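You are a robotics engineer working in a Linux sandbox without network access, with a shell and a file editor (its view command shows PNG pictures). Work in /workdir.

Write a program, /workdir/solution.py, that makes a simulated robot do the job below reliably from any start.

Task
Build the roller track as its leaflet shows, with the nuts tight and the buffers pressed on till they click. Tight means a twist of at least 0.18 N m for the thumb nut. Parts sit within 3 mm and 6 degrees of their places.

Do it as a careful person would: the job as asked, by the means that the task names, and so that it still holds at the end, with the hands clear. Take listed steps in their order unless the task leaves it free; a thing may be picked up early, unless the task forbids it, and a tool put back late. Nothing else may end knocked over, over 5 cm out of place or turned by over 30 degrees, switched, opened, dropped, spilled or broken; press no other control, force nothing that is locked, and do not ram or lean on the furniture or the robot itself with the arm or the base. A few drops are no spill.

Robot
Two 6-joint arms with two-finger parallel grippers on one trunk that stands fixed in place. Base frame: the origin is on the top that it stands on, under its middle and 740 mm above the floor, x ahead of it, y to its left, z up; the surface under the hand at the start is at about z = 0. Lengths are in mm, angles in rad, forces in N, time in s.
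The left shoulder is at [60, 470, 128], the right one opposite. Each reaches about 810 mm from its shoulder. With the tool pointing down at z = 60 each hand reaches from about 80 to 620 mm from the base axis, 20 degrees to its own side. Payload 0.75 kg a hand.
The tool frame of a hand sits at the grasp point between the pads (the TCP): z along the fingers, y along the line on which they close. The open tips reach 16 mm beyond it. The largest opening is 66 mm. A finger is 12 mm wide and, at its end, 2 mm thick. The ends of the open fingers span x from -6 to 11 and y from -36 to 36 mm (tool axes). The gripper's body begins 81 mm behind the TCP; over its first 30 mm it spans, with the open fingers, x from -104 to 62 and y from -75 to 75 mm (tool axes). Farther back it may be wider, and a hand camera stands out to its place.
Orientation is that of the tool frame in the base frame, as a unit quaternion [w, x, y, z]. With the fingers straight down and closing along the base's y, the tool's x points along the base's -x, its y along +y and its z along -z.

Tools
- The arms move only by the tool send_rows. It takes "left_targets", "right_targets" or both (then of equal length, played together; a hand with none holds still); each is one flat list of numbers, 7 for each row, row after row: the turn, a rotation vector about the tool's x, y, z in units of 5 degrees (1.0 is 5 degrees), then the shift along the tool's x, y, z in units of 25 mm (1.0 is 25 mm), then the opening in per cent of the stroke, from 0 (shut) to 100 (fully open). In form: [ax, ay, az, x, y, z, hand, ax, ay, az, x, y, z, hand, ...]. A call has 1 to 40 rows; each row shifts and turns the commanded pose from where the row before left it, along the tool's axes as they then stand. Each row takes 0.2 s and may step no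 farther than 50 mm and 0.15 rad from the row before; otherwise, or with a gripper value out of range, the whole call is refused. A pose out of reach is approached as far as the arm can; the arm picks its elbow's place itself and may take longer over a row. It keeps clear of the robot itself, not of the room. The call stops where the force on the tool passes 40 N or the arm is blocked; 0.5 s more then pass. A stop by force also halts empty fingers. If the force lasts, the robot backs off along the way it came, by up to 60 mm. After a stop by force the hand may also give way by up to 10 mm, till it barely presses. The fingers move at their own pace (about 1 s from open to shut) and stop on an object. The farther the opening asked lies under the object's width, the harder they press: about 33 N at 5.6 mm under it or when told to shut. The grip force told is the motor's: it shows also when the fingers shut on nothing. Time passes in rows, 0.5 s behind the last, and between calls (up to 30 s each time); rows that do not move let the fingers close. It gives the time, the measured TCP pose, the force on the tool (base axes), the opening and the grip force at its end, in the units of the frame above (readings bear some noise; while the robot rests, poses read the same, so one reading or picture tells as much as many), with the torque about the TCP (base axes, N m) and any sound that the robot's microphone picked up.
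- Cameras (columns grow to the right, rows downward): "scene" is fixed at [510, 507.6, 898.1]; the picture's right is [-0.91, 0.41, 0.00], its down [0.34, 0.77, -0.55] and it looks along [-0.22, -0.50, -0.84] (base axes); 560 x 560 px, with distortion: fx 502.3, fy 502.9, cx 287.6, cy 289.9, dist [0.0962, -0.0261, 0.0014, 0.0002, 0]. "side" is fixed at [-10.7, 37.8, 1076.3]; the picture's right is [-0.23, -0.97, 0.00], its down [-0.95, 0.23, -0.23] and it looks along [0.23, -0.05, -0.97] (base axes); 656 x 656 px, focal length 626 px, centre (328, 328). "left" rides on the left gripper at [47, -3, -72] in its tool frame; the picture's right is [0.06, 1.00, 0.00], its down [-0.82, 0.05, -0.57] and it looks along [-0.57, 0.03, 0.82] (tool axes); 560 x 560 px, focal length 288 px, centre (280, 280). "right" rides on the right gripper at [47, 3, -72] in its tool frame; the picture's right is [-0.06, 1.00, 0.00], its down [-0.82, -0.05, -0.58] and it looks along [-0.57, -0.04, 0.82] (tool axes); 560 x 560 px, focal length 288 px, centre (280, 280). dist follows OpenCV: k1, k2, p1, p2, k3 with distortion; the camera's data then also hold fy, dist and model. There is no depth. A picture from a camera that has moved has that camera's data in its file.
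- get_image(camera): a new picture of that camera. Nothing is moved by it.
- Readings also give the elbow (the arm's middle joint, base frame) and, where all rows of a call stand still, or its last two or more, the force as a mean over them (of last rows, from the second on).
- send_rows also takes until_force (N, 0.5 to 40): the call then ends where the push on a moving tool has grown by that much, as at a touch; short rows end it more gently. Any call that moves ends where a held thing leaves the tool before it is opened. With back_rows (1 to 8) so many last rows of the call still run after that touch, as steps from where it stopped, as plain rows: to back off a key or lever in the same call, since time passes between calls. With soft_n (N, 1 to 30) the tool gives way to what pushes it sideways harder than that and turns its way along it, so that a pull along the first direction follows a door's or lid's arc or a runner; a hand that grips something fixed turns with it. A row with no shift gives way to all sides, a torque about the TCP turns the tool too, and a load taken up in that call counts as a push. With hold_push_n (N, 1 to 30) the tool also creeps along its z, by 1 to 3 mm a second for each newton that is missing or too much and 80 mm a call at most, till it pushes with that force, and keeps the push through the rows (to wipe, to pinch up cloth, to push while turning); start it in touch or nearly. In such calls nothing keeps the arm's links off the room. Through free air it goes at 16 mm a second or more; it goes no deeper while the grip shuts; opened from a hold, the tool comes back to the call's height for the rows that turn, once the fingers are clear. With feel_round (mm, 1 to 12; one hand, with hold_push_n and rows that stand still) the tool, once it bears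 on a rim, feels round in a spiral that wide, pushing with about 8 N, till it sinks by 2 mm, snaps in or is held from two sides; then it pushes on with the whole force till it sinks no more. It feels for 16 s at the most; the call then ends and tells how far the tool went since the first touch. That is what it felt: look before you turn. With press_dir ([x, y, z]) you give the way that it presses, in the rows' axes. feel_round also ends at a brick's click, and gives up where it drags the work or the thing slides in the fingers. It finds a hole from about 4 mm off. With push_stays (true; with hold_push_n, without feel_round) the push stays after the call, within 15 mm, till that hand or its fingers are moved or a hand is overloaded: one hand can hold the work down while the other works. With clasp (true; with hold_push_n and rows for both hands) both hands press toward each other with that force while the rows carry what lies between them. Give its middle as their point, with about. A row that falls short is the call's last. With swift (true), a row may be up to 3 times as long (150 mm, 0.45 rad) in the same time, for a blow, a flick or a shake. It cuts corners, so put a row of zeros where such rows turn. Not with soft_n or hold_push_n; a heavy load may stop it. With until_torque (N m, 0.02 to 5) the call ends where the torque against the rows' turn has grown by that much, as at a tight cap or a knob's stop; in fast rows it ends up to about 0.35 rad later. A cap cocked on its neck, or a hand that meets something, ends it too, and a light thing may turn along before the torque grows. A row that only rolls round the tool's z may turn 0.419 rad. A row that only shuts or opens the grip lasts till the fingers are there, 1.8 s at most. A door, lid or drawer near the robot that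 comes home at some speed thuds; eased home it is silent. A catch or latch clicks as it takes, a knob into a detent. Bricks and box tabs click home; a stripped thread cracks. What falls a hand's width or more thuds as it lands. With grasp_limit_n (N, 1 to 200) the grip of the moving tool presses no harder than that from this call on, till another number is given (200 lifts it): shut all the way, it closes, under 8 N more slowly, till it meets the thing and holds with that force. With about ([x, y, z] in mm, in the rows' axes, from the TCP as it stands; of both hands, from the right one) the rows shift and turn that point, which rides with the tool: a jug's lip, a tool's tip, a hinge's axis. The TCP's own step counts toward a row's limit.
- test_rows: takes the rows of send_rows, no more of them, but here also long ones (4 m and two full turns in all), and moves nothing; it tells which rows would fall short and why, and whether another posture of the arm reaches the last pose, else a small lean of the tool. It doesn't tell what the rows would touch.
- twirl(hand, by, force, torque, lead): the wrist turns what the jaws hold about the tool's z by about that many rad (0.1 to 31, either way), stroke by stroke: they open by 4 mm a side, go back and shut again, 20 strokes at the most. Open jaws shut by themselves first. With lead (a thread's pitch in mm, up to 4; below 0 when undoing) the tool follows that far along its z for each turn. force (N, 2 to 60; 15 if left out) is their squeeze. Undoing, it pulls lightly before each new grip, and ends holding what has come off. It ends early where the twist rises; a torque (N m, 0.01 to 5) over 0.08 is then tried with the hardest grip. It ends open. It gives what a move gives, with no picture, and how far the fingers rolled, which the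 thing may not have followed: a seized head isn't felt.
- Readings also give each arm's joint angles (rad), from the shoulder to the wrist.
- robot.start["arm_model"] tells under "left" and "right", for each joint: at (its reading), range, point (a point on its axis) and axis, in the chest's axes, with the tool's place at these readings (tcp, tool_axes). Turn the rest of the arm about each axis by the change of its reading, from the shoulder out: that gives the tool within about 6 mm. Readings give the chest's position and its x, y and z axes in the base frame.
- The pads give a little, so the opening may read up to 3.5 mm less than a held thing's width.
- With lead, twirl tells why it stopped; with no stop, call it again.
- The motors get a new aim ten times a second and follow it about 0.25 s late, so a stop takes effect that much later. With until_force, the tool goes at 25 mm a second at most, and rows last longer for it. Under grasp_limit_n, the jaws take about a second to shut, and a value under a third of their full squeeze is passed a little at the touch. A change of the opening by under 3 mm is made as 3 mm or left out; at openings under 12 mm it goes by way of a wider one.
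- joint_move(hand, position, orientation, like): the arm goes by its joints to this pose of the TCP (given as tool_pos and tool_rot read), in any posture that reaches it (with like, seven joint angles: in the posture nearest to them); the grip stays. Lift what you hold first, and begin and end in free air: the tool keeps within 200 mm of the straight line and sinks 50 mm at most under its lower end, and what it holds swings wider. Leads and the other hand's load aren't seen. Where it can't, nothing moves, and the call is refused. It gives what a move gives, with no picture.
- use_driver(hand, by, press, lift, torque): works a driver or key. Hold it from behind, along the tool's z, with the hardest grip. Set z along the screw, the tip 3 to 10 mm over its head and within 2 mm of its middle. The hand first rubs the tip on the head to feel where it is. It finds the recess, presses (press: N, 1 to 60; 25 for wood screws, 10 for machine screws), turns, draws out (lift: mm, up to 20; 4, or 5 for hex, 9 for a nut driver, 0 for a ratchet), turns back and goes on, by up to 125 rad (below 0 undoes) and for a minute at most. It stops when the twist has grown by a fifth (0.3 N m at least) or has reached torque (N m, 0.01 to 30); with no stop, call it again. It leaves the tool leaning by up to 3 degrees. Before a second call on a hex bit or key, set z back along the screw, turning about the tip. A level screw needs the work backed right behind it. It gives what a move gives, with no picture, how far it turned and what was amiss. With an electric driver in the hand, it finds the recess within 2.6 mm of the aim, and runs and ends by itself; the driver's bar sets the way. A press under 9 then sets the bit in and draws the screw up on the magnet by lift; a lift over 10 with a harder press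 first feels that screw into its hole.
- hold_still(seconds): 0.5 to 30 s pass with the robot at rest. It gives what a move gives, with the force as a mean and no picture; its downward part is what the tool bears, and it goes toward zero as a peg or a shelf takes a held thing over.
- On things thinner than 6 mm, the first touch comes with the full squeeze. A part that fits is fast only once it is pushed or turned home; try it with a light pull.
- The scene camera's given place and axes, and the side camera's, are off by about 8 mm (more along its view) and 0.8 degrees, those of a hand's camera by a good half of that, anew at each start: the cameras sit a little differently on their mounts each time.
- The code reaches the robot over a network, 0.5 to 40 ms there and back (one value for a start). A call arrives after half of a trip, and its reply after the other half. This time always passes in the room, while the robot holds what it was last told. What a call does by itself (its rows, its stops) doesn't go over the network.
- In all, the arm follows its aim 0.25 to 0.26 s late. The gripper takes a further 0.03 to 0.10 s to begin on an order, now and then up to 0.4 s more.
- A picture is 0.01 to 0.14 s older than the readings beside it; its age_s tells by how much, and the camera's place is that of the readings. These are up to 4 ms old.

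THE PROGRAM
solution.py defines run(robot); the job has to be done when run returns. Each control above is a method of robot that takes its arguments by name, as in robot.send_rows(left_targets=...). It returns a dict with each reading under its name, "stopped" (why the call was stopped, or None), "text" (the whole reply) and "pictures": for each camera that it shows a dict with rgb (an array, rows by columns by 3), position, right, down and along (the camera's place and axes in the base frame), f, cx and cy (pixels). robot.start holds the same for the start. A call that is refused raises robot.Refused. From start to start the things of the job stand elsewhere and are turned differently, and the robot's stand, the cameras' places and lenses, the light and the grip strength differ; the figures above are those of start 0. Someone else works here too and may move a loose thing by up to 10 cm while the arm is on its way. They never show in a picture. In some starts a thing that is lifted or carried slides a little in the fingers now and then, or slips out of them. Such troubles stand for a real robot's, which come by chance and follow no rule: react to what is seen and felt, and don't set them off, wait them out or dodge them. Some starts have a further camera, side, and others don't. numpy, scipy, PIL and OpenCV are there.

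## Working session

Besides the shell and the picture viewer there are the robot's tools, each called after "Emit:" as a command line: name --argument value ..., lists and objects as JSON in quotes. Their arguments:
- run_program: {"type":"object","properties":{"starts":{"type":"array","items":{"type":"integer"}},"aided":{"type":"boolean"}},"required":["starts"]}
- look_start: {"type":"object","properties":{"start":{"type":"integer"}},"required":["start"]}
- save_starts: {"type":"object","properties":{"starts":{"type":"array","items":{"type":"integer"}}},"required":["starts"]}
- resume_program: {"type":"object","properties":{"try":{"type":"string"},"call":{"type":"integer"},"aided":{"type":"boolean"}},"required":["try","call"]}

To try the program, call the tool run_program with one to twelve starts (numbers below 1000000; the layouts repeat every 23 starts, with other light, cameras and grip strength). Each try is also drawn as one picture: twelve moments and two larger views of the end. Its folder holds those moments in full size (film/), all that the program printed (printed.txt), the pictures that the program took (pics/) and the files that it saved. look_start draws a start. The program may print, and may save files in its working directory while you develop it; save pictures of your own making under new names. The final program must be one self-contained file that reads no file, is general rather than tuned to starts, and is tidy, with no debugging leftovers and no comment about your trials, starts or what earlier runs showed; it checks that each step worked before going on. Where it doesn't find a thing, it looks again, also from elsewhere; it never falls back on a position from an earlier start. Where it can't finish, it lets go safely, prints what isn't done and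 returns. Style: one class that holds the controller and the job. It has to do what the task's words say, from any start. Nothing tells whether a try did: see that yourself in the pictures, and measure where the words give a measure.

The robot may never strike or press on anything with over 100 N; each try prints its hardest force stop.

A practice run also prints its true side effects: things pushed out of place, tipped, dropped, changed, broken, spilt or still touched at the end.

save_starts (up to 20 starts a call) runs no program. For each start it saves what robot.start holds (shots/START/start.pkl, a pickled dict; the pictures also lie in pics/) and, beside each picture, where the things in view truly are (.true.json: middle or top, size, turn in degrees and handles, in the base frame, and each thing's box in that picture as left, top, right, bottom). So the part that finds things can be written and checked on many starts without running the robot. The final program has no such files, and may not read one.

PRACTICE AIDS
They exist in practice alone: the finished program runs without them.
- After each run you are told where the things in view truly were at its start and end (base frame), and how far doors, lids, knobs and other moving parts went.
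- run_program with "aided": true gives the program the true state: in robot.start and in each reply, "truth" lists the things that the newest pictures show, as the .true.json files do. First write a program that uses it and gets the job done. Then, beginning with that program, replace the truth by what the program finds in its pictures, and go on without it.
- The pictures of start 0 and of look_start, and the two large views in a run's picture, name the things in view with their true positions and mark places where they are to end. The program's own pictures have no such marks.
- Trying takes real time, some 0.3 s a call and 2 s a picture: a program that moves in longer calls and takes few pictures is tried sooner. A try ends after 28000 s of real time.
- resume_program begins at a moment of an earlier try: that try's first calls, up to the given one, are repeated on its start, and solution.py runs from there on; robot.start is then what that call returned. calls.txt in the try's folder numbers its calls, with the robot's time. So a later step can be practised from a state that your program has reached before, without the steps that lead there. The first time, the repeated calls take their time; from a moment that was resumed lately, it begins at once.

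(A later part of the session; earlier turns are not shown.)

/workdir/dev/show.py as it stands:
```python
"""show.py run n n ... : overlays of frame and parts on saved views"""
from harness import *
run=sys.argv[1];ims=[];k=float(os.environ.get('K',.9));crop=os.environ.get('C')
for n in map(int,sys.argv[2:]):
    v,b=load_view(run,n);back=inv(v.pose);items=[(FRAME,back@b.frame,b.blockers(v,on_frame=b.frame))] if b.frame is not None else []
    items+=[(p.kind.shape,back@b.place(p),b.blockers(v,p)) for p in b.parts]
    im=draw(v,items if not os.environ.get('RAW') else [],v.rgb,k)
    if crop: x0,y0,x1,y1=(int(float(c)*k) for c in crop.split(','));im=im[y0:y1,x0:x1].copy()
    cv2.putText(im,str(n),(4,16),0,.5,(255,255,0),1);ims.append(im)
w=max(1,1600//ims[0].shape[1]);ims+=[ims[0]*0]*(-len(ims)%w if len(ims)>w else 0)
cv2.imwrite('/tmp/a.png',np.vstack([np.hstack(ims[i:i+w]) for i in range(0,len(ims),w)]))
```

```bash
cd /workdir/runs/017_start7; cut -c1-190 log.txt | sed -n 1,200p
```

```text
    [336] SITS buffer False [   5.8 -229.8  -42.1]
== checkpoint 336 t=438.9 real=0 cpu=0 buffer
  plan buffer at [ 100. -220.   10.] right cost 5.1 tilt 45 direct
    [338] part 0.97/58 True d [-0.1  0.   1.2  0.1  0.1  0.4]
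    [339] settle 1x miss [-1.1 -0.2 -0.9] rot [-0.3 -0.3  0.4] F [0.8, -0.3, 2.0]
    [340] part 0.98/58 True d [ 0.5 -0.3  0.4  0.   0.   0.1]
    [341] settle 1x miss [-0.6  0.4  0.2] rot [0.  0.1 0.2] F [0.6, 0.7, 2.3]
    [346] grip 0.97/25 d [-0.9  0.  -0.6 -0.  -0.4 -0. ] w 19.0 in frame [132.6  32.7  90. ]
    [346] frame 0.88/201 d [ 0.3 -0.   0.   0.1  0.  -0.1]
    [347] settle 1x miss [-0.7 -0.4  0.2] rot [ 0.  -0.3  0.3] F [1.3, 0.7, 2.0]
    [348] grip 0.92/25 d [ 0.3  0.  -0.3 -0.  -0.3 -0. ] w 20.5 in frame [131.5  32.7  76. ]
    [348] frame 0.86/193 d [-0.1  0.1  0.3 -0.   0.  -0. ]
    [351] settle 3x miss [-0.2  0.   2. ] rot [-0.3 -0.1  0.1] F [-0.4, -0.1, 1.6]
    [353] grip 0.94/31 d [ 0.9 -0.1 -1.   0.1 -2.3  0.1] w 20.9 in frame [131.   33.3  68. ]
    [353] frame 0.88/173 d [-0.1  0.2 -0.2 -0.   0.  -0. ]
    [355] grip 0.81/39 d [ 1.  -0.  -1.5  0.1 -2.8  0.1] w 20.9 in frame [131.6  32.4  60.4]
    [355] frame 0.88/159 d [-0.2  0.   0.1  0.  -0.   0. ]
  [358] send_rows {}   ['heard: snap']
    [358] press True F [-6.1, -11.4, 22.1] h 0.5
    [358] home True F [-6.1, -11.4, 22.1] h 0.5
    [362] frame 0.85/270 d [ 0.3 -0.2 -0.3  0.1 -0.1  0. ]
== checkpoint 362 t=487.2 real=58 cpu=15 stop plate
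  plan stop plate at [ 437. -335.   45.] right cost 0.4 tilt 0 direct
    [365] part 0.85/43 True d [ 0.2  0.  -0.  -0.  -0.   0.1]
    [366] settle 1x miss [-0.8  0.1 -1.7] rot [0.3 0.1 0.1] F [0.7, 0.1, 1.1]
    [367] part 0.86/50 True d [-0.3  0.  -0.2  0.   0.   0. ]
    [369] settle 2x miss [-0.2  0.4  0.6] rot [-0.5  0.1 -0. ] F [1.9, 0.1, 1.5]
    [374] grip 0.90/34 d [ 0.2 -0.1  2.2 -0.4 -0.6  0.2] w 5.3 in frame [153.1   0.4 108.5]
    [374] frame 0.85/82 d [-0.2  0.2  0.2  0.   0.1 -0. ]
    [377] settle 3x miss [ 0.5 -0.4  1.1] rot [-0.1 -0.2 -0. ] F [0.2, 0.1, 1.0]
    [378] grip 0.92/38 d [ 0.   0.1  0.2 -0.1  0.  -0. ] w 5.3 in frame [154.1  -0.4  95.7]
    [378] frame 0.91/63 d [ 0.  -0.2 -0.2 -0.  -0.1  0.1]
    [386] settle 8x miss [-1.3 -1.  -0.4] rot [0.8 0.6 0. ] F [2.8, 4.1, -0.4]
    [388] grip 0.92/41 d [-0.   0.1 -0.2 -0.1  0.3  0. ] w 5.3 in frame [153.4   0.5  87.1]
    [388] frame 0.89/49 d [ 0.   0.1  0.2  0.   0.  -0.1]
    [390] grip 0.92/54 d [-0.   0.   0.  -0.3  0.2  0. ] w 5.3 in frame [154.    0.2  81.1]
    [390] frame 0.70/51 d [-0.1 -0.4  0.  -0.  -0.   0.1]
    [391] home True F [0.0, 0.2, 0.5] h -1.1
    [395] frame 0.84/144 d [-0.1  0.4  0.1 -0.   0.  -0.2]
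    [395] part 0.94/66 True d [ 0.  -0.  -0.2  0.  -0.  -0. ]
    [395] SITS stop plate True [ 0.4  0.2 -0.2]
== checkpoint 395 t=521.5 real=93 cpu=18 rail
  plan rail at [428. -43.   9.] right cost 1.3 tilt 0 direct
    [398] part 0.97/65 True d [0.1 0.9 0.4 0.1 0.  0. ]
    [402] settle 4x miss [-0.8  0.5 -1.2] rot [-0.6 -0.   0. ] F [-5.5, -5.8, -1.5]
    [403] part 0.97/62 True d [ 0.1 -0.1  0.1  0.   0.  -0. ]
    [405] settle 2x miss [ 0.  -0.8  0.6] rot [ 0.3 -0.1  0.1] F [1.9, 2.0, 1.3]
    [410] grip 0.91/56 d [-0.1 -0.1 -2.7 -0.   0.3 -0.1] w 21.3 in frame [-29.8 -75.3  91.3]
    [410] frame 0.83/23 d [ 0.7 -0.3 -0.  -0.  -0.1  0. ]
    [412] settle 2x miss [-0.8  0.4  0.5] rot [0.  0.3 0.2] F [1.4, 5.4, -0.3]
    [413] grip 0.91/56 d [ 0.1  0.  -0.2 -0.   0.1  0. ] w 21.3 in frame [-27.9 -77.2  92.7]
    [413] frame 0.86/23 d [0.1 0.6 0.1 0.  0.  0.4]
    [415] settle 2x miss [ 0.2  0.2 -0.1] rot [0.1 0.5 0. ] F [1.6, 4.3, -2.3]
    [417] grip 0.92/56 d [ 0.2 -0.  -0.  -0.  -0.  -0. ] w 21.3 in frame [-28.9 -77.9  84.6]
    [417] frame 0.84/22 d [ 0.1 -0.  -0.1 -0.  -0.   0.1]
    [419] grip 0.92/56 d [ 0.2 -0.  -0.1 -0.   0.   0. ] w 21.3 in frame [-28.7 -78.1  78.4]
    [419] frame 0.81/18 d [ 0.  0.  0. -0. -0. -0.]
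    [422] home True F [-3.8, -5.7, 21.0] h 8.3
    [426] frame 0.87/56 d [-0.6 -0.7  0.2  0.1  0.  -0.5]
    [426] part 0.93/58 True d [ 0.4 -2.6  1.1 -4.  -0.2 -0.1]
    [426] SITS rail False [2.2 0.7 9.4]
  !! mishap [426] RuntimeError: the rail isn't home ['mount:1523', 'advance:1513', 'leave:1471']
    [427] SITS rail True [2.2 0.7 9.4]
    [430] part 0.92/60 True d [-0.   0.2  0.3 -0.2 -0.   0. ]
    [432] settle 2x miss [ 0.4 -0.7  0.5] rot [-0.1 -0.1  0.1] F [0.3, 0.7, 1.6]
    [433] part 0.92/56 True d [ 0.   0.1 -0.2 -0.2 -0.  -0. ]
    [436] settle 3x miss [-0.5  0.5  1.2] rot [ 0.2 -0.  -0.2] F [0.0, -1.0, 0.8]
    [440] home True F [-0.8, -9.5, 31.5] h 8.3
    [444] frame 0.80/55 d [-0.5 -0.3  0.2  0.  -0.  -0.1]
    [444] part 0.82/63 True d [ 0.1 -0.8  1.8 -1.7  0.2  0.3]
    [444] SITS rail False [ 2.5  1.4 10. ]
  !! mishap [444] RuntimeError: the rail isn't home ['mount:1523', 'advance:1506', 'leave:1471']
    [444] SITS rail False [ 2.5  1.4 10. ]
== checkpoint 444 t=578.9 real=146 cpu=24 rail
  plan rail at [215. -52.  69.] left cost 1.1 tilt 10 direct
    [449] part 0.95/63 True d [-0.   4.   0.2 -1.9 -0.2 -0.1]
    [452] settle 3x miss [0.9 0.3 0.4] rot [ 0.  -0.5 -0.1] F [-0.5, 3.0, -1.1]
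    [453] part 0.94/62 True d [ 0.2 -0.2 -0.9 -0.2 -0.   0.1]
    [455] settle 2x miss [ 0.7  0.  -0.1] rot [0.1 0.1 0.2] F [-0.3, -0.1, 1.9]
    [460] grip 0.94/56 d [-0.2  0.   0.4  0.  -0.1  0.1] w 21.3 in frame [-29.4 -77.8 104.3]
    [460] frame 0.74/31 d [-2.8  0.9 -0.4 -0.   0.   0.3]
    [461] settle 1x miss [-0.6  0.6 -0. ] rot [ 0.3 -0.7 -0.3] F [-1.4, 4.7, -1.9]
    [462] grip 0.95/56 d [-0.1 -0.   0.  -0.   0.   0. ] w 21.3 in frame [-27.6 -77.4  93. ]
    [462] frame 0.86/40 d [ 0.6 -1.   0.6 -0.1 -0.2 -0. ]
    [470] settle 8x miss [ 0.4 -0.9 -0.4] rot [ 0.1 -1.4 -0.1] F [-1.2, 4.3, -1.8]
    [472] grip 0.93/56 d [-0.1  0.  -0.1 -0.  -0.2 -0.1] w 21.3 in frame [-27.5 -77.6  81.3]
    [472] frame 0.98/32 d [ 1.7  0.3 -0.2  0.   0.1 -0.1]
    [474] grip 0.94/56 d [ 0.1  0.  -0.1 -0.   0.   0. ] w 21.3 in frame [-29.3 -78.   76.4]
    [474] frame 0.96/31 d [ 0.4  0.  -0.3 -0.   0.1 -0. ]
    [477] home True F [-3.5, 13.5, 17.8] h 8.2
    [481] frame 0.81/70 d [-1.7 -0.1  0.7  0.  -0.2  0.2]
    [481] part 0.96/56 True d [ 0.7  2.3 -6.4  0.6 -0.1  0. ]
    [481] SITS rail True [-0.5  1.   1.3]
== checkpoint 481 t=620.8 real=186 cpu=29 rail
  plan rail at [476. -38.   9.] right cost 1.9 tilt 10 direct
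    [485] part 0.95/64 True d [ 0.1  0.7  0.5  0.1  0.  -0. ]
    [487] settle 2x miss [ 0.7 -0.3  2.8] rot [-0.3  0.2  0.2] F [-4.9, -5.6, -0.1]
    [488] part 0.95/62 True d [-0.1  0.   0.   0.  -0.  -0. ]
    [491] settle 3x miss [0.3 0.6 3.1] rot [ 0.   0.5 -0.1] F [3.6, 3.2, 10.1]
    [496] grip 0.93/55 d [ 0.3 -0.  -0.   0.   0.  -0. ] w 21.3 in frame [-28.1  77.6  88.4]
    [496] frame 0.91/25 d [ 2.3 -0.4 -0.6 -0.   0.1 -0.3]
    [497] settle 1x miss [ 0.4  0.3 -2.1] rot [ 0.1 -0.1 -0.3] F [5.1, 6.3, -0.8]
    [498] grip 0.92/55 d [ 0.1 -0.   0.1  0.  -0.   0. ] w 21.3 in frame [-28.2  77.5  95. ]
    [498] frame 0.89/28 d [ 0.1  0.3 -0.   0.   0.  -0.1]
    [506] settle 8x miss [ 0.1 -0.3  0.5] rot [ 0.5 -1.4 -0.2] F [2.8, 4.3, -1.9]
    [508] grip 0.94/55 d [ 0.2 -0.  -0.1  0.  -0.   0. ] w 21.3 in frame [-28.6  77.5  85.2]
    [508] frame 0.91/28 d [ 0.  -0.2 -0.4 -0.   0.1  0. ]
    [510] grip 0.94/55 d [ 0.1 -0.  -0.1  0.   0.  -0. ] w 21.3 in frame [-28.9  78.2  84.2]
    [510] frame 0.92/28 d [ 0.1  0.2  0.   0.  -0.   0.1]
    [512] grip 0.92/55 d [-0.2  0.   0.1  0.  -0.   0. ] w 21.3 in frame [-28.9  78.7  97.6]
    [512] frame 0.87/32 d [ 0.1 -0.4 -0.4  0.   0.  -0. ]
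    [513] settle 1x miss [-0.8 -0.  -1.9] rot [-0.4  0.1 -0. ] F [-2.4, -3.4, -0.4]
    [514] grip 0.92/55 d [-0.1 -0.   0.   0.  -0.   0. ] w 21.3 in frame [-28.5  78.9  94.8]
    [514] frame 0.89/29 d [-0.1  0.   0.5 -0.  -0.   0. ]
    [519] settle 5x miss [0.1 0.5 2.6] rot [-0.3 -0.3 -0. ] F [0.9, 1.7, 0.4]
    [521] grip 0.95/55 d [ 0.3 -0.  -0.1  0.   0.   0. ] w 21.3 in frame [-29.8  78.8  78.7]
    [521] frame 0.90/29 d [-0.1  0.5 -0.2  0.   0.   0. ]
    [524] home True F [0.8, 1.6, 12.2] h 1.1
    [528] frame 0.86/101 d [ 0.1 -0.1  0.5 -0.2  0.1  0. ]
    [528] part 0.94/57 True d [-0.1  2.   4.   0.1 -0.   0. ]
    [528] SITS rail False [-2.9  0.   3.7]
  !! mishap [528] RuntimeError: the rail isn't home ['mount:1523', 'advance:1513', 'leave:1471']
    [529] SITS rail False [-2.9  0.   3.7]
== checkpoint 529 t=669.8 real=232 cpu=34 rail
  plan rail at [369. -42.  63.] right cost 1.1 tilt 0 direct
    [532] part 0.85/59 True d [ 0.5 -5.  -1.7 -0.2 -0.   0.1]
    [534] settle 2x miss [0.3 0.2 1.1] rot [ 0.  -0.1  0.1] F [0.0, -0.1, 1.3]
    [535] part 0.90/57 True d [-0.3 -0.5 -0.5 -0.1  0.  -0.1]
    [543] settle 8x miss [-1.  -0.6 -1.5] rot [ 0.4 -0.3 -0. ] F [-3.1, -4.7, -1.2]
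    [548] grip 0.89/57 d [-0.8  0.   2.1 -0.  -0.2  0. ] w 21.3 in frame [-28.7  77.5  93.3]
    [548] frame 0.90/24 d [-0.8  0.1 -0.3  0.2 -0.1  0.2]
    [549] settle 1x miss [ 0.8  0.6 -0.5] rot [ 0.4 -0.2 -0.2] F [-2.4, -4.4, -2.1]
    [550] grip 0.90/58 d [-0.7 -0.   0.4 -0.  -0.   0. ] w 21.3 in frame [-28.6  77.3  93.2]
    [550] frame 0.87/24 d [ 0.1 -0.2  0.  -0.  -0.   0. ]
    [558] settle 8x miss [-0.4  0.1 -0.9] rot [-0.6  0.3  0. ] F [5.4, 7.2, 0.2]
    [560] grip 0.93/58 d [-0.5  0.  -0.1 -0.  -0.   0.1] w 21.3 in frame [-28.1  77.9  79.4]
    [560] frame 0.93/19 d [ 0.  0. -0. -0. -0.  0.]
    [563] home True F [-5.3, -11.7, 32.0] h 14.1
    [567] frame 0.88/38 d [-0.3  0.5 -0.1  0.   0.   0. ]
    [567] part 0.94/64 True d [ 0.2 -1.5  2.  -1.1  0.1  0. ]
    [567] SITS rail False [ 1.8  0.5 16.2]
  !! mishap [567] RuntimeError: the rail isn't home ['mount:1523', 'advance:1513', 'leave:1471']
    [567] SITS rail True [ 1.8  0.5 16.2]
    [570] part 0.93/64 True d [-0.2  0.8 -0.3  0.1  0.   0.1]
    [573] settle 3x miss [ 0.6 -0.4 -2.2] rot [-0.  -0.   0.3] F [-3.4, -6.1, -1.7]
    [574] part 0.92/62 True d [ 0.3  0.1 -0.9 -0.   0.  -0. ]
    [576] settle 2x miss [ 0.5 -0.1  1.1] rot [ 0.1 -0.1 -0.2] F [0.8, 1.6, 1.7]
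    [580] home True F [-4.4, -9.0, 22.0] h 14.2
    [584] frame 0.91/36 d [-0.   0.1  0.  -0.   0.  -0.1]
    [584] part 0.90/64 True d [ 0.3 -1.   0.4 -0.4 -0.   0.1]
    [584] SITS rail False [ 2.   0.2 14.6]
  !! mishap [584] RuntimeError: the rail isn't home ['mount:1523', 'advance:1506', 'leave:1471']
== checkpoint 584 t=726.6 real=288 cpu=39 rail
  plan rail at [370. -46.  73.] left cost 1.7 tilt 20 direct
    [587] part 0.94/66 True d [-0.2  0.9  0.2 -0.3  0.   0. ]
    [588] settle 1x miss [0.7 0.1 1. ] rot [-0.2  0.1 -0.1] F [0.4, 0.1, 2.4]
    [589] part 0.94/64 True d [ 0.2  0.7 -0.1 -0.3  0.  -0. ]
    [591] settle 2x miss [0.5 0.3 3.1] rot [ 0.3 -0.2  0.2] F [0.8, -2.2, 1.4]
    [596] grip 0.92/44 d [-0.6 -0.   0.2 -0.1 -0.2  0.2] w 21.3 in frame [-28.9  76.1  93.6]
    [596] frame 0.89/48 d [ 0.7  0.3  0.8 -0.1 -0.1 -0.1]
    [598] settle 2x miss [-0.1 -0.5  3.4] rot [ 0.4 -0.1  0.1] F [3.3, -4.4, -1.3]
    [599] grip 0.93/44 d [ 0.1  0.  -0.  -0.  -0.   0. ] w 21.3 in frame [-28.9  78.1  89.6]
    [599] frame 0.91/46 d [ 0.1 -0.2 -0.1 -0.   0.   0.1]
    [602] settle 3x miss [-0.1  0.2 -0.3] rot [ 0.7 -0.5  0.1] F [3.3, -5.9, -0.2]
    [604] grip 0.96/44 d [ 0.1  0.  -0.2 -0.   0.1  0. ] w 21.3 in frame [-29.4  77.5  75.7]
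    [604] frame 0.92/46 d [-0.4 -0.2  0.   0.   0.  -0.1]
    [607] home True F [-9.0, 15.7, 19.6] h 13.5
    [611] frame 0.82/46 d [-0.8 -0.4 -0.8  0.1  0.  -0. ]
    [611] part 0.95/63 True d [0.2 0.2 1.3 0.3 0.  0.1]
    [611] SITS rail False [ 1.7  0.8 15.5]
  !! mishap [611] RuntimeError: the rail isn't home ['mount:1523', 'advance:1513', 'leave:1471']
    [612] SITS rail True [ 1.7  0.8 15.5]
    [616] part 0.93/63 True d [-0.5  2.2 -0.2  0.3  0.  -0. ]
    [617] settle 1x miss [ 0.8 -0.5 -0.2] rot [-0.1 -0.1  0. ] F [0.9, 1.5, 2.1]
    [618] part 0.95/62 True d [-0.1 -0.3 -0.1  0.2  0.   0. ]
    [622] settle 4x miss [-0.4 -0.   1.2] rot [-0.2 -0.1  0.1] F [-0.2, 0.3, 1.9]
    [626] home True F [1.4, 3.3, 17.9] h 1.0
    [630] frame 0.83/86 d [ 1.2  0.1  0.3 -0.1 -0.  -0. ]
    [630] part 0.96/54 True d [-0.1 -2.3  1.6 -0.2 -0.  -0.3]
    [630] SITS rail True [ 0.2 -0.4  1.4]
    [630] SITS thumb nut False [-72.  -70.  -68.6]
== checkpoint 630 t=784.0 real=342 cpu=44 thumb nut
  plan thumb nut at [144. -72.   9.] right cost 0.9 tilt 0 direct
    [633] part 0.82/57 True d [ 0.3  0.  -0.4  0.  -0.   0. ]
    [635] settle 2x miss [ 0.5 -0.2  0.5] rot [-0.2 -0.  -0. ] F [-0.3, 1.5, 1.9]
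    [636] part 0.81/57 True d [-0.1  0.3  0.3  0.1 -0.   0. ]
    [637] settle 1x miss [ 0.7  0.3 -1. ] rot [ 0.1  0.1 -0.1] F [0.0, 0.7, 1.8]
    [641] grip 0.87/40 d [-1.8 -0.1  0.6 -0.  -0.6  0. ] w 23.9 in frame [ 58.3 -79.7  97.4]
    [641] frame 0.86/55 d [ 0.   0.5 -0.4  0.1 -0.1  0.1]
    [643] settle 2x miss [-0.1  0.8 -0.6] rot [-0.1  0.1  0.1] F [2.2, 3.6, 0.2]
    [644] grip 0.89/40 d [ 0.  -0.   0.1  0.  -0.3  0. ] w 23.9 in frame [ 64.3 -77.9  93.5]
    [644] frame 0.85/50 d [-0.3 -0.1  0.3 -0.   0.1 -0.1]
    [648] settle 4x miss [0.3 0.3 1.6] rot [-0.2 -0.3  0. ] F [-0.2, -0.8, 0.9]
    [650] grip 0.89/40 d [ 0.4  0.  -0.1 -0.  -1.  -0. ] w 23.9 in frame [ 63.1 -78.   83.2]
    [650] frame 0.84/42 d [-0.4  0.1 -0.2  0.  -0.1  0. ]
  [652] twirl {'hand': 'right', 'by': 31, 'force': 15, 'torque': 0.26, 'lead': 1.5}   ['fingers rolled: 15.708', 'strokes: 6']
    [652] home True F [0.6, 1.4, 0.6] h 9.4
    [655] frame 0.79/99 d [ 1.1 -0.3 -0.6 -0.1  0.   0.1]
    [655] part 0.88/58 True d [-0.1  0.9  3.3  0.6 -0.8  0. ]
    [655] SITS thumb nut False [0.5 0.2 3.8]
```

```bash
cd /workdir/dev; export OMP_NUM_THREADS=1; K=0.95 python show.py 017_start7 413 426 550 567 599 630; cut -c1-200 ../runs/017_start7/log.txt | sed -n 200,330p
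```

```text
    [655] SITS thumb nut False [0.5 0.2 3.8]
  !! mishap [655] RuntimeError: the thumb nut isn't home ['mount:1523', 'advance:1513', 'leave:1471']
    [655] SITS thumb nut True [0.5 0.2 3.8]
    [658] part 0.81/58 True d [ 0.2  0.9  0.6  0.  -0.1  0. ]
    [659] settle 1x miss [ 0.8 -0.7 -0.2] rot [ 0.2 -0.2  0.3] F [0.5, 1.4, 2.2]
    [660] part 0.77/58 True d [-0.1 -0.2  0.6  0.1 -0.   0. ]
    [662] settle 2x miss [-0.4 -0.2  1. ] rot [-0.   0.3 -0.1] F [0.5, 0.6, 2.2]
  [664] twirl {'hand': 'right', 'by': 31, 'force': 15, 'torque': 0.26, 'lead': 1.5}   ['fingers rolled: 15.359', 'strokes: 6']
    [664] home True F [-0.1, 0.6, 0.3] h 4.8
    [667] frame 0.86/67 d [-0.2 -0.2  0.3 -0.   0.   0. ]
    [667] part 0.84/57 True d [ 0.4 -2.1  0.4  0.1 -0.   0. ]
    [667] SITS thumb nut True [0.9 0.3 0.1]
    [667] SITS thumb nut False [204.4 -40.7 -67.5]
== checkpoint 667 t=967.5 real=512 cpu=51 thumb nut
  plan thumb nut at [ 339. -343.    9.] right cost 0.9 tilt 0 direct
    [670] part 0.76/57 True d [ 0.6 -0.1 -0.6 -0.  -0.1 -0. ]
    [671] settle 1x miss [0.9 0.3 0.6] rot [-0.1  0.1  0.1] F [1.1, 0.6, 1.7]
    [672] part 0.77/57 True d [-0.4  0.3  0.4 -0.  -0.1 -0. ]
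    [673] settle 1x miss [-0.4  0.2 -0.9] rot [ 0.2 -0.1 -0.4] F [0.0, 0.8, 1.4]
    [677] grip 0.85/40 d [-0.8 -0.1 -0.  -0.  -1.   0. ] w 23.9 in frame [ 63.8  73.7 103.1]
    [677] frame 0.89/105 d [-1.1  0.5  0.1  0.2 -0.  -0. ]
    [679] settle 2x miss [-1.  -0.5  0.2] rot [-0.1  0.1  0.1] F [-3.2, -3.2, -0.5]
    [680] grip 0.82/40 d [-0.1 -0.   0.4 -0.  -0.7  0. ] w 23.9 in frame [62.9 79.  92.4]
    [680] frame 0.84/85 d [ 1.1 -0.6  0.3 -0.1 -0.1  0.2]
    [686] settle 6x miss [0.3 0.3 1.6] rot [ 0.5 -0.5  0.1] F [-3.3, -2.0, -1.8]
    [688] grip 0.91/40 d [ 0.5  0.  -0.1  0.  -1.  -0. ] w 24.3 in frame [62.6 78.4 83.1]
    [688] frame 0.81/50 d [-0.2  0.4 -0.   0.   0.  -0.1]
  [690] twirl {'hand': 'right', 'by': 31, 'force': 15, 'torque': 0.26, 'lead': 1.5}   ['fingers rolled: 10.664', 'strokes: 8']
    [690] home True F [-2.5, -3.1, -1.0] h 9.5
    [693] frame 0.80/111 d [-0.8 -0.1  0.4 -0.  -0.  -0.1]
    [693] part 0.78/57 True d [ 0.5 -0.1  3.9  1.9 -0.  -0. ]
    [693] SITS thumb nut False [ 1.9 -0.1  3.5]
  !! mishap [693] RuntimeError: the thumb nut isn't home ['mount:1523', 'advance:1513', 'leave:1471']
    [693] SITS thumb nut True [ 1.9 -0.1  3.5]
    [696] part 0.76/58 True d [-0.6 -0.3  0.   0.   0.1 -0. ]
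    [697] settle 1x miss [-0.9 -0.1  2.5] rot [-0.   0.3  0.2] F [1.1, 1.2, 1.2]
    [698] part 0.77/58 True d [ 0.6 -0.1  0.1  0.1  0.  -0. ]
    [706] settle 8x miss [-0.1 -0.5 -0.8] rot [-0.6 -0.1  0.1] F [-1.2, -1.3, -0.5]
  [709] twirl {'hand': 'right', 'by': 31, 'force': 15, 'torque': 0.26, 'lead': 1.5}   ['fingers rolled: 5.829', 'strokes: 7']
    [709] home True F [-2.8, -2.3, -0.9] h 8.0
    [712] frame 0.78/104 d [ 0.2 -0.2  0.2 -0.1 -0.  -0.1]
    [712] part 0.77/57 True d [-0.1 -1.5  1.2  0.1 -0.  -0. ]
    [712] SITS thumb nut True [ 2.4 -0.5  1.1]
    [712] SITS thumb nut False [538.1  70.  -69. ]
== checkpoint 712 t=1135.9 real=700 cpu=57 thumb nut
  plan thumb nut at [ 298. -493.    9.] right cost 1.2 tilt 0 direct
    [715] part 0.78/57 True d [ 0.7  0.  -0.  -0.  -0.  -0. ]
    [716] settle 1x miss [ 0.1  0.8 -0.4] rot [ 0.  -0.3  0.3] F [-0.2, -0.5, 1.3]
    [717] part 0.81/57 True d [-0.  -0.1 -0.3  0.  -0.1 -0. ]
    [718] settle 1x miss [ 0.  -0.4  0.2] rot [-0.2  0.  -0.4] F [1.2, 0.6, 2.0]
    [723] grip 0.80/41 d [-0.8 -0.  -0.4  0.  -0.8  0. ] w 25.5 in frame [-118.   -76.5   93.4]
    [723] frame 0.80/36 d [ 0.4 -0.8 -0.8 -0.   0.  -0.5]
    [727] settle 4x miss [ 0.5 -0.8  0.4] rot [-0.1 -0.3  0.1] F [-1.1, -3.9, -0.9]
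    [728] grip 0.81/41 d [-0.1 -0.   0.2  0.  -0.2  0. ] w 25.5 in frame [-121.5  -78.5   92.4]
    [728] frame 0.77/33 d [-0.3 -0.6  0.   0.   0.  -0.1]
    [736] settle 8x miss [ 0.1  0.3 -0.7] rot [ 0.1 -1.4  0. ] F [-1.6, -8.1, -2.1]
    [738] grip 0.87/39 d [ 1.6 -0.1 -0.5 -0.  -2.1  0. ] w 23.9 in frame [-120.4  -77.4   83. ]
    [738] frame 0.85/39 d [ 1.   2.2  0.5  0.1 -0.   0.3]
  [740] twirl {'hand': 'right', 'by': 31, 'force': 15, 'torque': 0.26, 'lead': 1.5} STOPPED the arm has no room for the strokes ['fingers rolled: 3.683', 'strokes: 5', 'stopped: the arm has no room fo
    [740] home True F [1.2, 0.9, 3.3] h 8.4
    [743] frame 0.87/83 d [-0.5 -0.8 -0.6 -0.2 -0.   0.3]
    [743] part 0.81/58 True d [ 0.7 -0.4  4.9  1.4 -1.4  0. ]
    [743] SITS thumb nut False [1.6 0.6 5.3]
  !! mishap [743] RuntimeError: the thumb nut isn't home ['mount:1523', 'advance:1513', 'leave:1471']
    [743] SITS thumb nut True [1.6 0.6 5.3]
    [747] part 0.80/57 True d [ 0.2  0.4 -0.1  0.1 -0.   0. ]
    [749] settle 2x miss [ 0.8 -0.  -0.2] rot [ 0.1  0.1 -0.1] F [0.0, -0.2, 1.7]
    [750] part 0.80/58 True d [ 0.3 -0.4 -0.   0.1  0.   0. ]
    [751] settle 1x miss [ 0.1  0.5 -0.5] rot [-0.1  0.2 -0.2] F [0.1, -0.4, 1.3]
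  [754] twirl {'hand': 'left', 'by': 31, 'force': 15, 'torque': 0.26, 'lead': 1.5}   ['fingers rolled: 18.151', 'strokes: 7']
    [754] home True F [-1.4, 3.0, -0.6] h 1.4
    [757] frame 0.65/65 d [-0.2  0.8 -0.2  0.1  0.1  0.8]
    [757] part 0.78/57 True d [-1.2  0.3  2.4  1.1  1.1 -0. ]
    [757] SITS thumb nut False [-0.9  1.2  2.6]
  !! mishap [757] RuntimeError: the thumb nut isn't home ['mount:1523', 'advance:1506', 'leave:1471']
    [757] SITS thumb nut True [-0.9  1.2  2.6]
    [760] part 0.88/58 True d [ 0.5 -0.4 -0.2  0.1 -0.   0. ]
    [761] settle 1x miss [0.1 0.6 2.3] rot [-0.  -0.2 -0.1] F [0.1, 0.2, 1.7]
    [762] part 0.85/58 True d [-0.1 -0.2 -0.3  0.1 -0.   0. ]
    [763] settle 1x miss [0.5 0.  0.9] rot [-0.4 -0.2  0.1] F [0.3, -1.8, 1.4]
  [765] twirl {'hand': 'left', 'by': 31, 'force': 15, 'torque': 0.26, 'lead': 1.5}   ['fingers rolled: 14.835', 'strokes: 6']
    [765] home True F [-1.0, 0.3, -2.0] h 4.5
    [768] frame 0.74/53 d [ 0.6 -2.8  0.5  0.   0.  -1.1]
    [768] part 0.81/57 True d [-0.9 -0.  -0.2  0.1  0.1 -0. ]
    [768] SITS thumb nut True [-0.4  1.6 -0.7]
    [768] SITS thumb nut False [551.1 -24.4 -67.6]
== checkpoint 768 t=1364.5 real=942 cpu=64 thumb nut
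  plan thumb nut at [ 356. -505.    9.] right cost 5.2 tilt 0 via [105. -60.   9.]
    [772] part 0.80/58 True d [ 0.5 -0.1 -0.7 -0.  -0.1  0. ]
    [774] settle 2x miss [0.4 1.  0.6] rot [-0.   0.1 -0.1] F [0.9, -0.7, 1.4]
    [775] part 0.80/58 True d [-0.3  0.1  0.2 -0.  -0.1 -0. ]
    [777] settle 2x miss [0.3 0.4 0.6] rot [ 0.4 -0.1  0.3] F [1.0, 0.1, 1.6]
    [782] grip 0.86/39 d [-2.2 -0.   0.2  0.  -0.8  0. ] w 23.9 in frame [ -25.6 -178.4   36.8]
    [783] settle 1x miss [-1.3 -0.9  1.5] rot [-0.1  0.5  0. ] F [0.5, 0.2, 0.3]
    [784] home True F [1.4, -1.0, 2.6] h -0.9
    [788] part 0.80/57 True d [-0.4 -0.3 -0.5  0.  -0.1  0. ]
    [788] SITS thumb nut False [  99.4 -262.7  -68.4]
== checkpoint 788 t=1400.8 real=975 cpu=70 thumb nut
  plan thumb nut at [105. -61.   8.] left cost 1.1 tilt 0 direct
    [792] part 0.86/57 True d [ 0.1 -0.8 -0.6 -0.  -0.   0. ]
    [793] settle 1x miss [ 0.8  0.3 -0.2] rot [ 0.3 -0.  -0.1] F [0.0, -1.4, 1.2]
    [794] part 0.86/58 True d [ 0.4  0.1  0.1 -0.1 -0.   0. ]
    [796] settle 2x miss [-0.5 -0.   2.9] rot [-0.2  0.  -0. ] F [-1.0, 1.0, 1.8]
    [801] grip 0.84/40 d [-0.7  0.   0.   0.  -1.2 -0. ] w 23.9 in frame [-117.    74.7   84.8]
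    [801] frame 0.81/43 d [-0.6  2.2  0.2  0.  -0.1  0.1]
    [802] settle 1x miss [-1.  -0.4  0.5] rot [-0.1  0.2 -0. ] F [2.7, -3.6, 0.1]
    [803] grip 0.81/40 d [-0.   0.   0.1 -0.  -0.2 -0. ] w 23.9 in frame [-120.9   79.    92.4]
    [803] frame 0.83/44 d [-0.1  0.1 -0.3 -0.   0.1  0. ]
    [805] settle 2x miss [ 0.  -0.4  1.2] rot [0.3 0.6 0.2] F [3.8, -6.6, -1.1]
    [807] grip 0.91/40 d [-1.3  0.1  0.7  0.  -0.1 -0. ] w 23.9 in frame [-120.    77.8   83.5]
    [807] frame 0.86/83 d [-0.3 -0.6  0.1 -0.  -0.  -0. ]
  [809] twirl {'hand': 'left', 'by': 31, 'force': 15, 'torque': 0.26, 'lead': 1.5} STOPPED the twist at the wrist rose to the torque asked for ['fingers rolled: 4.032', 'strokes: 7', 'stopped: the twi
    [809] home True F [-1.3, 0.8, -0.5] h -3.4
    [812] frame 0.82/100 d [ 0.1  0.2  0.1 -0.1 -0.   0.2]
    [812] part 0.83/57 True d [-0.1  2.7  5.5  0.2  0.9  0. ]
    [812] SITS thumb nut False [ 0.8 -0.1  5.6]
  !! mishap [812] RuntimeError: the thumb nut isn't home ['mount:1523', 'advance:1513', 'leave:1471']
    [812] SITS thumb nut True [ 0.8 -0.1  5.6]
    [815] part 0.81/57 True d [ 0.1  0.2 -0.1 -0.   0.  -0. ]
    [818] settle 3x miss [ 0.2 -0.4  2.3] rot [-0.2  0.2  0.1] F [2.5, -3.0, -1.9]
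    [819] part 0.82/57 True d [-0.1 -0.5 -0.1  0.   0.  -0. ]
    [824] settle 5x miss [ 0.8 -0.   0.5] rot [-0.3 -0.3 -0.2] F [-4.0, 5.5, -0.6]
  [827] twirl {'hand': 'left', 'by': 31, 'force': 15, 'torque': 0.26, 'lead': 1.5}   ['fingers rolled: 11.17', 'strokes: 5']
    [827] home True F [0.0, 0.6, -0.5] h 9.6
    [830] frame 0.78/78 d [ 0.2 -0.3  0.8 -0.   0.   0.1]
    [830] part 0.81/57 True d [-0.5 -0.4  3.8  0.6  0.4 -0. ]
    [830] SITS thumb nut False [ 0.1 -0.1  3.1]
  !! mishap [830] RuntimeError: the thumb nut isn't home ['mount:1523', 'advance:1506', 'leave:1471']
    [830] SITS thumb nut True [ 0.1 -0.1  3.1]
    [832] part 0.86/58 True d [ 0.4  0.5 -0.3  0.   0.  -0. ]
    [834] settle 2x miss [ 0.3 -0.5  0.5] rot [ 0.1 -0.3  0.3] F [0.3, -0.4, 1.2]
```

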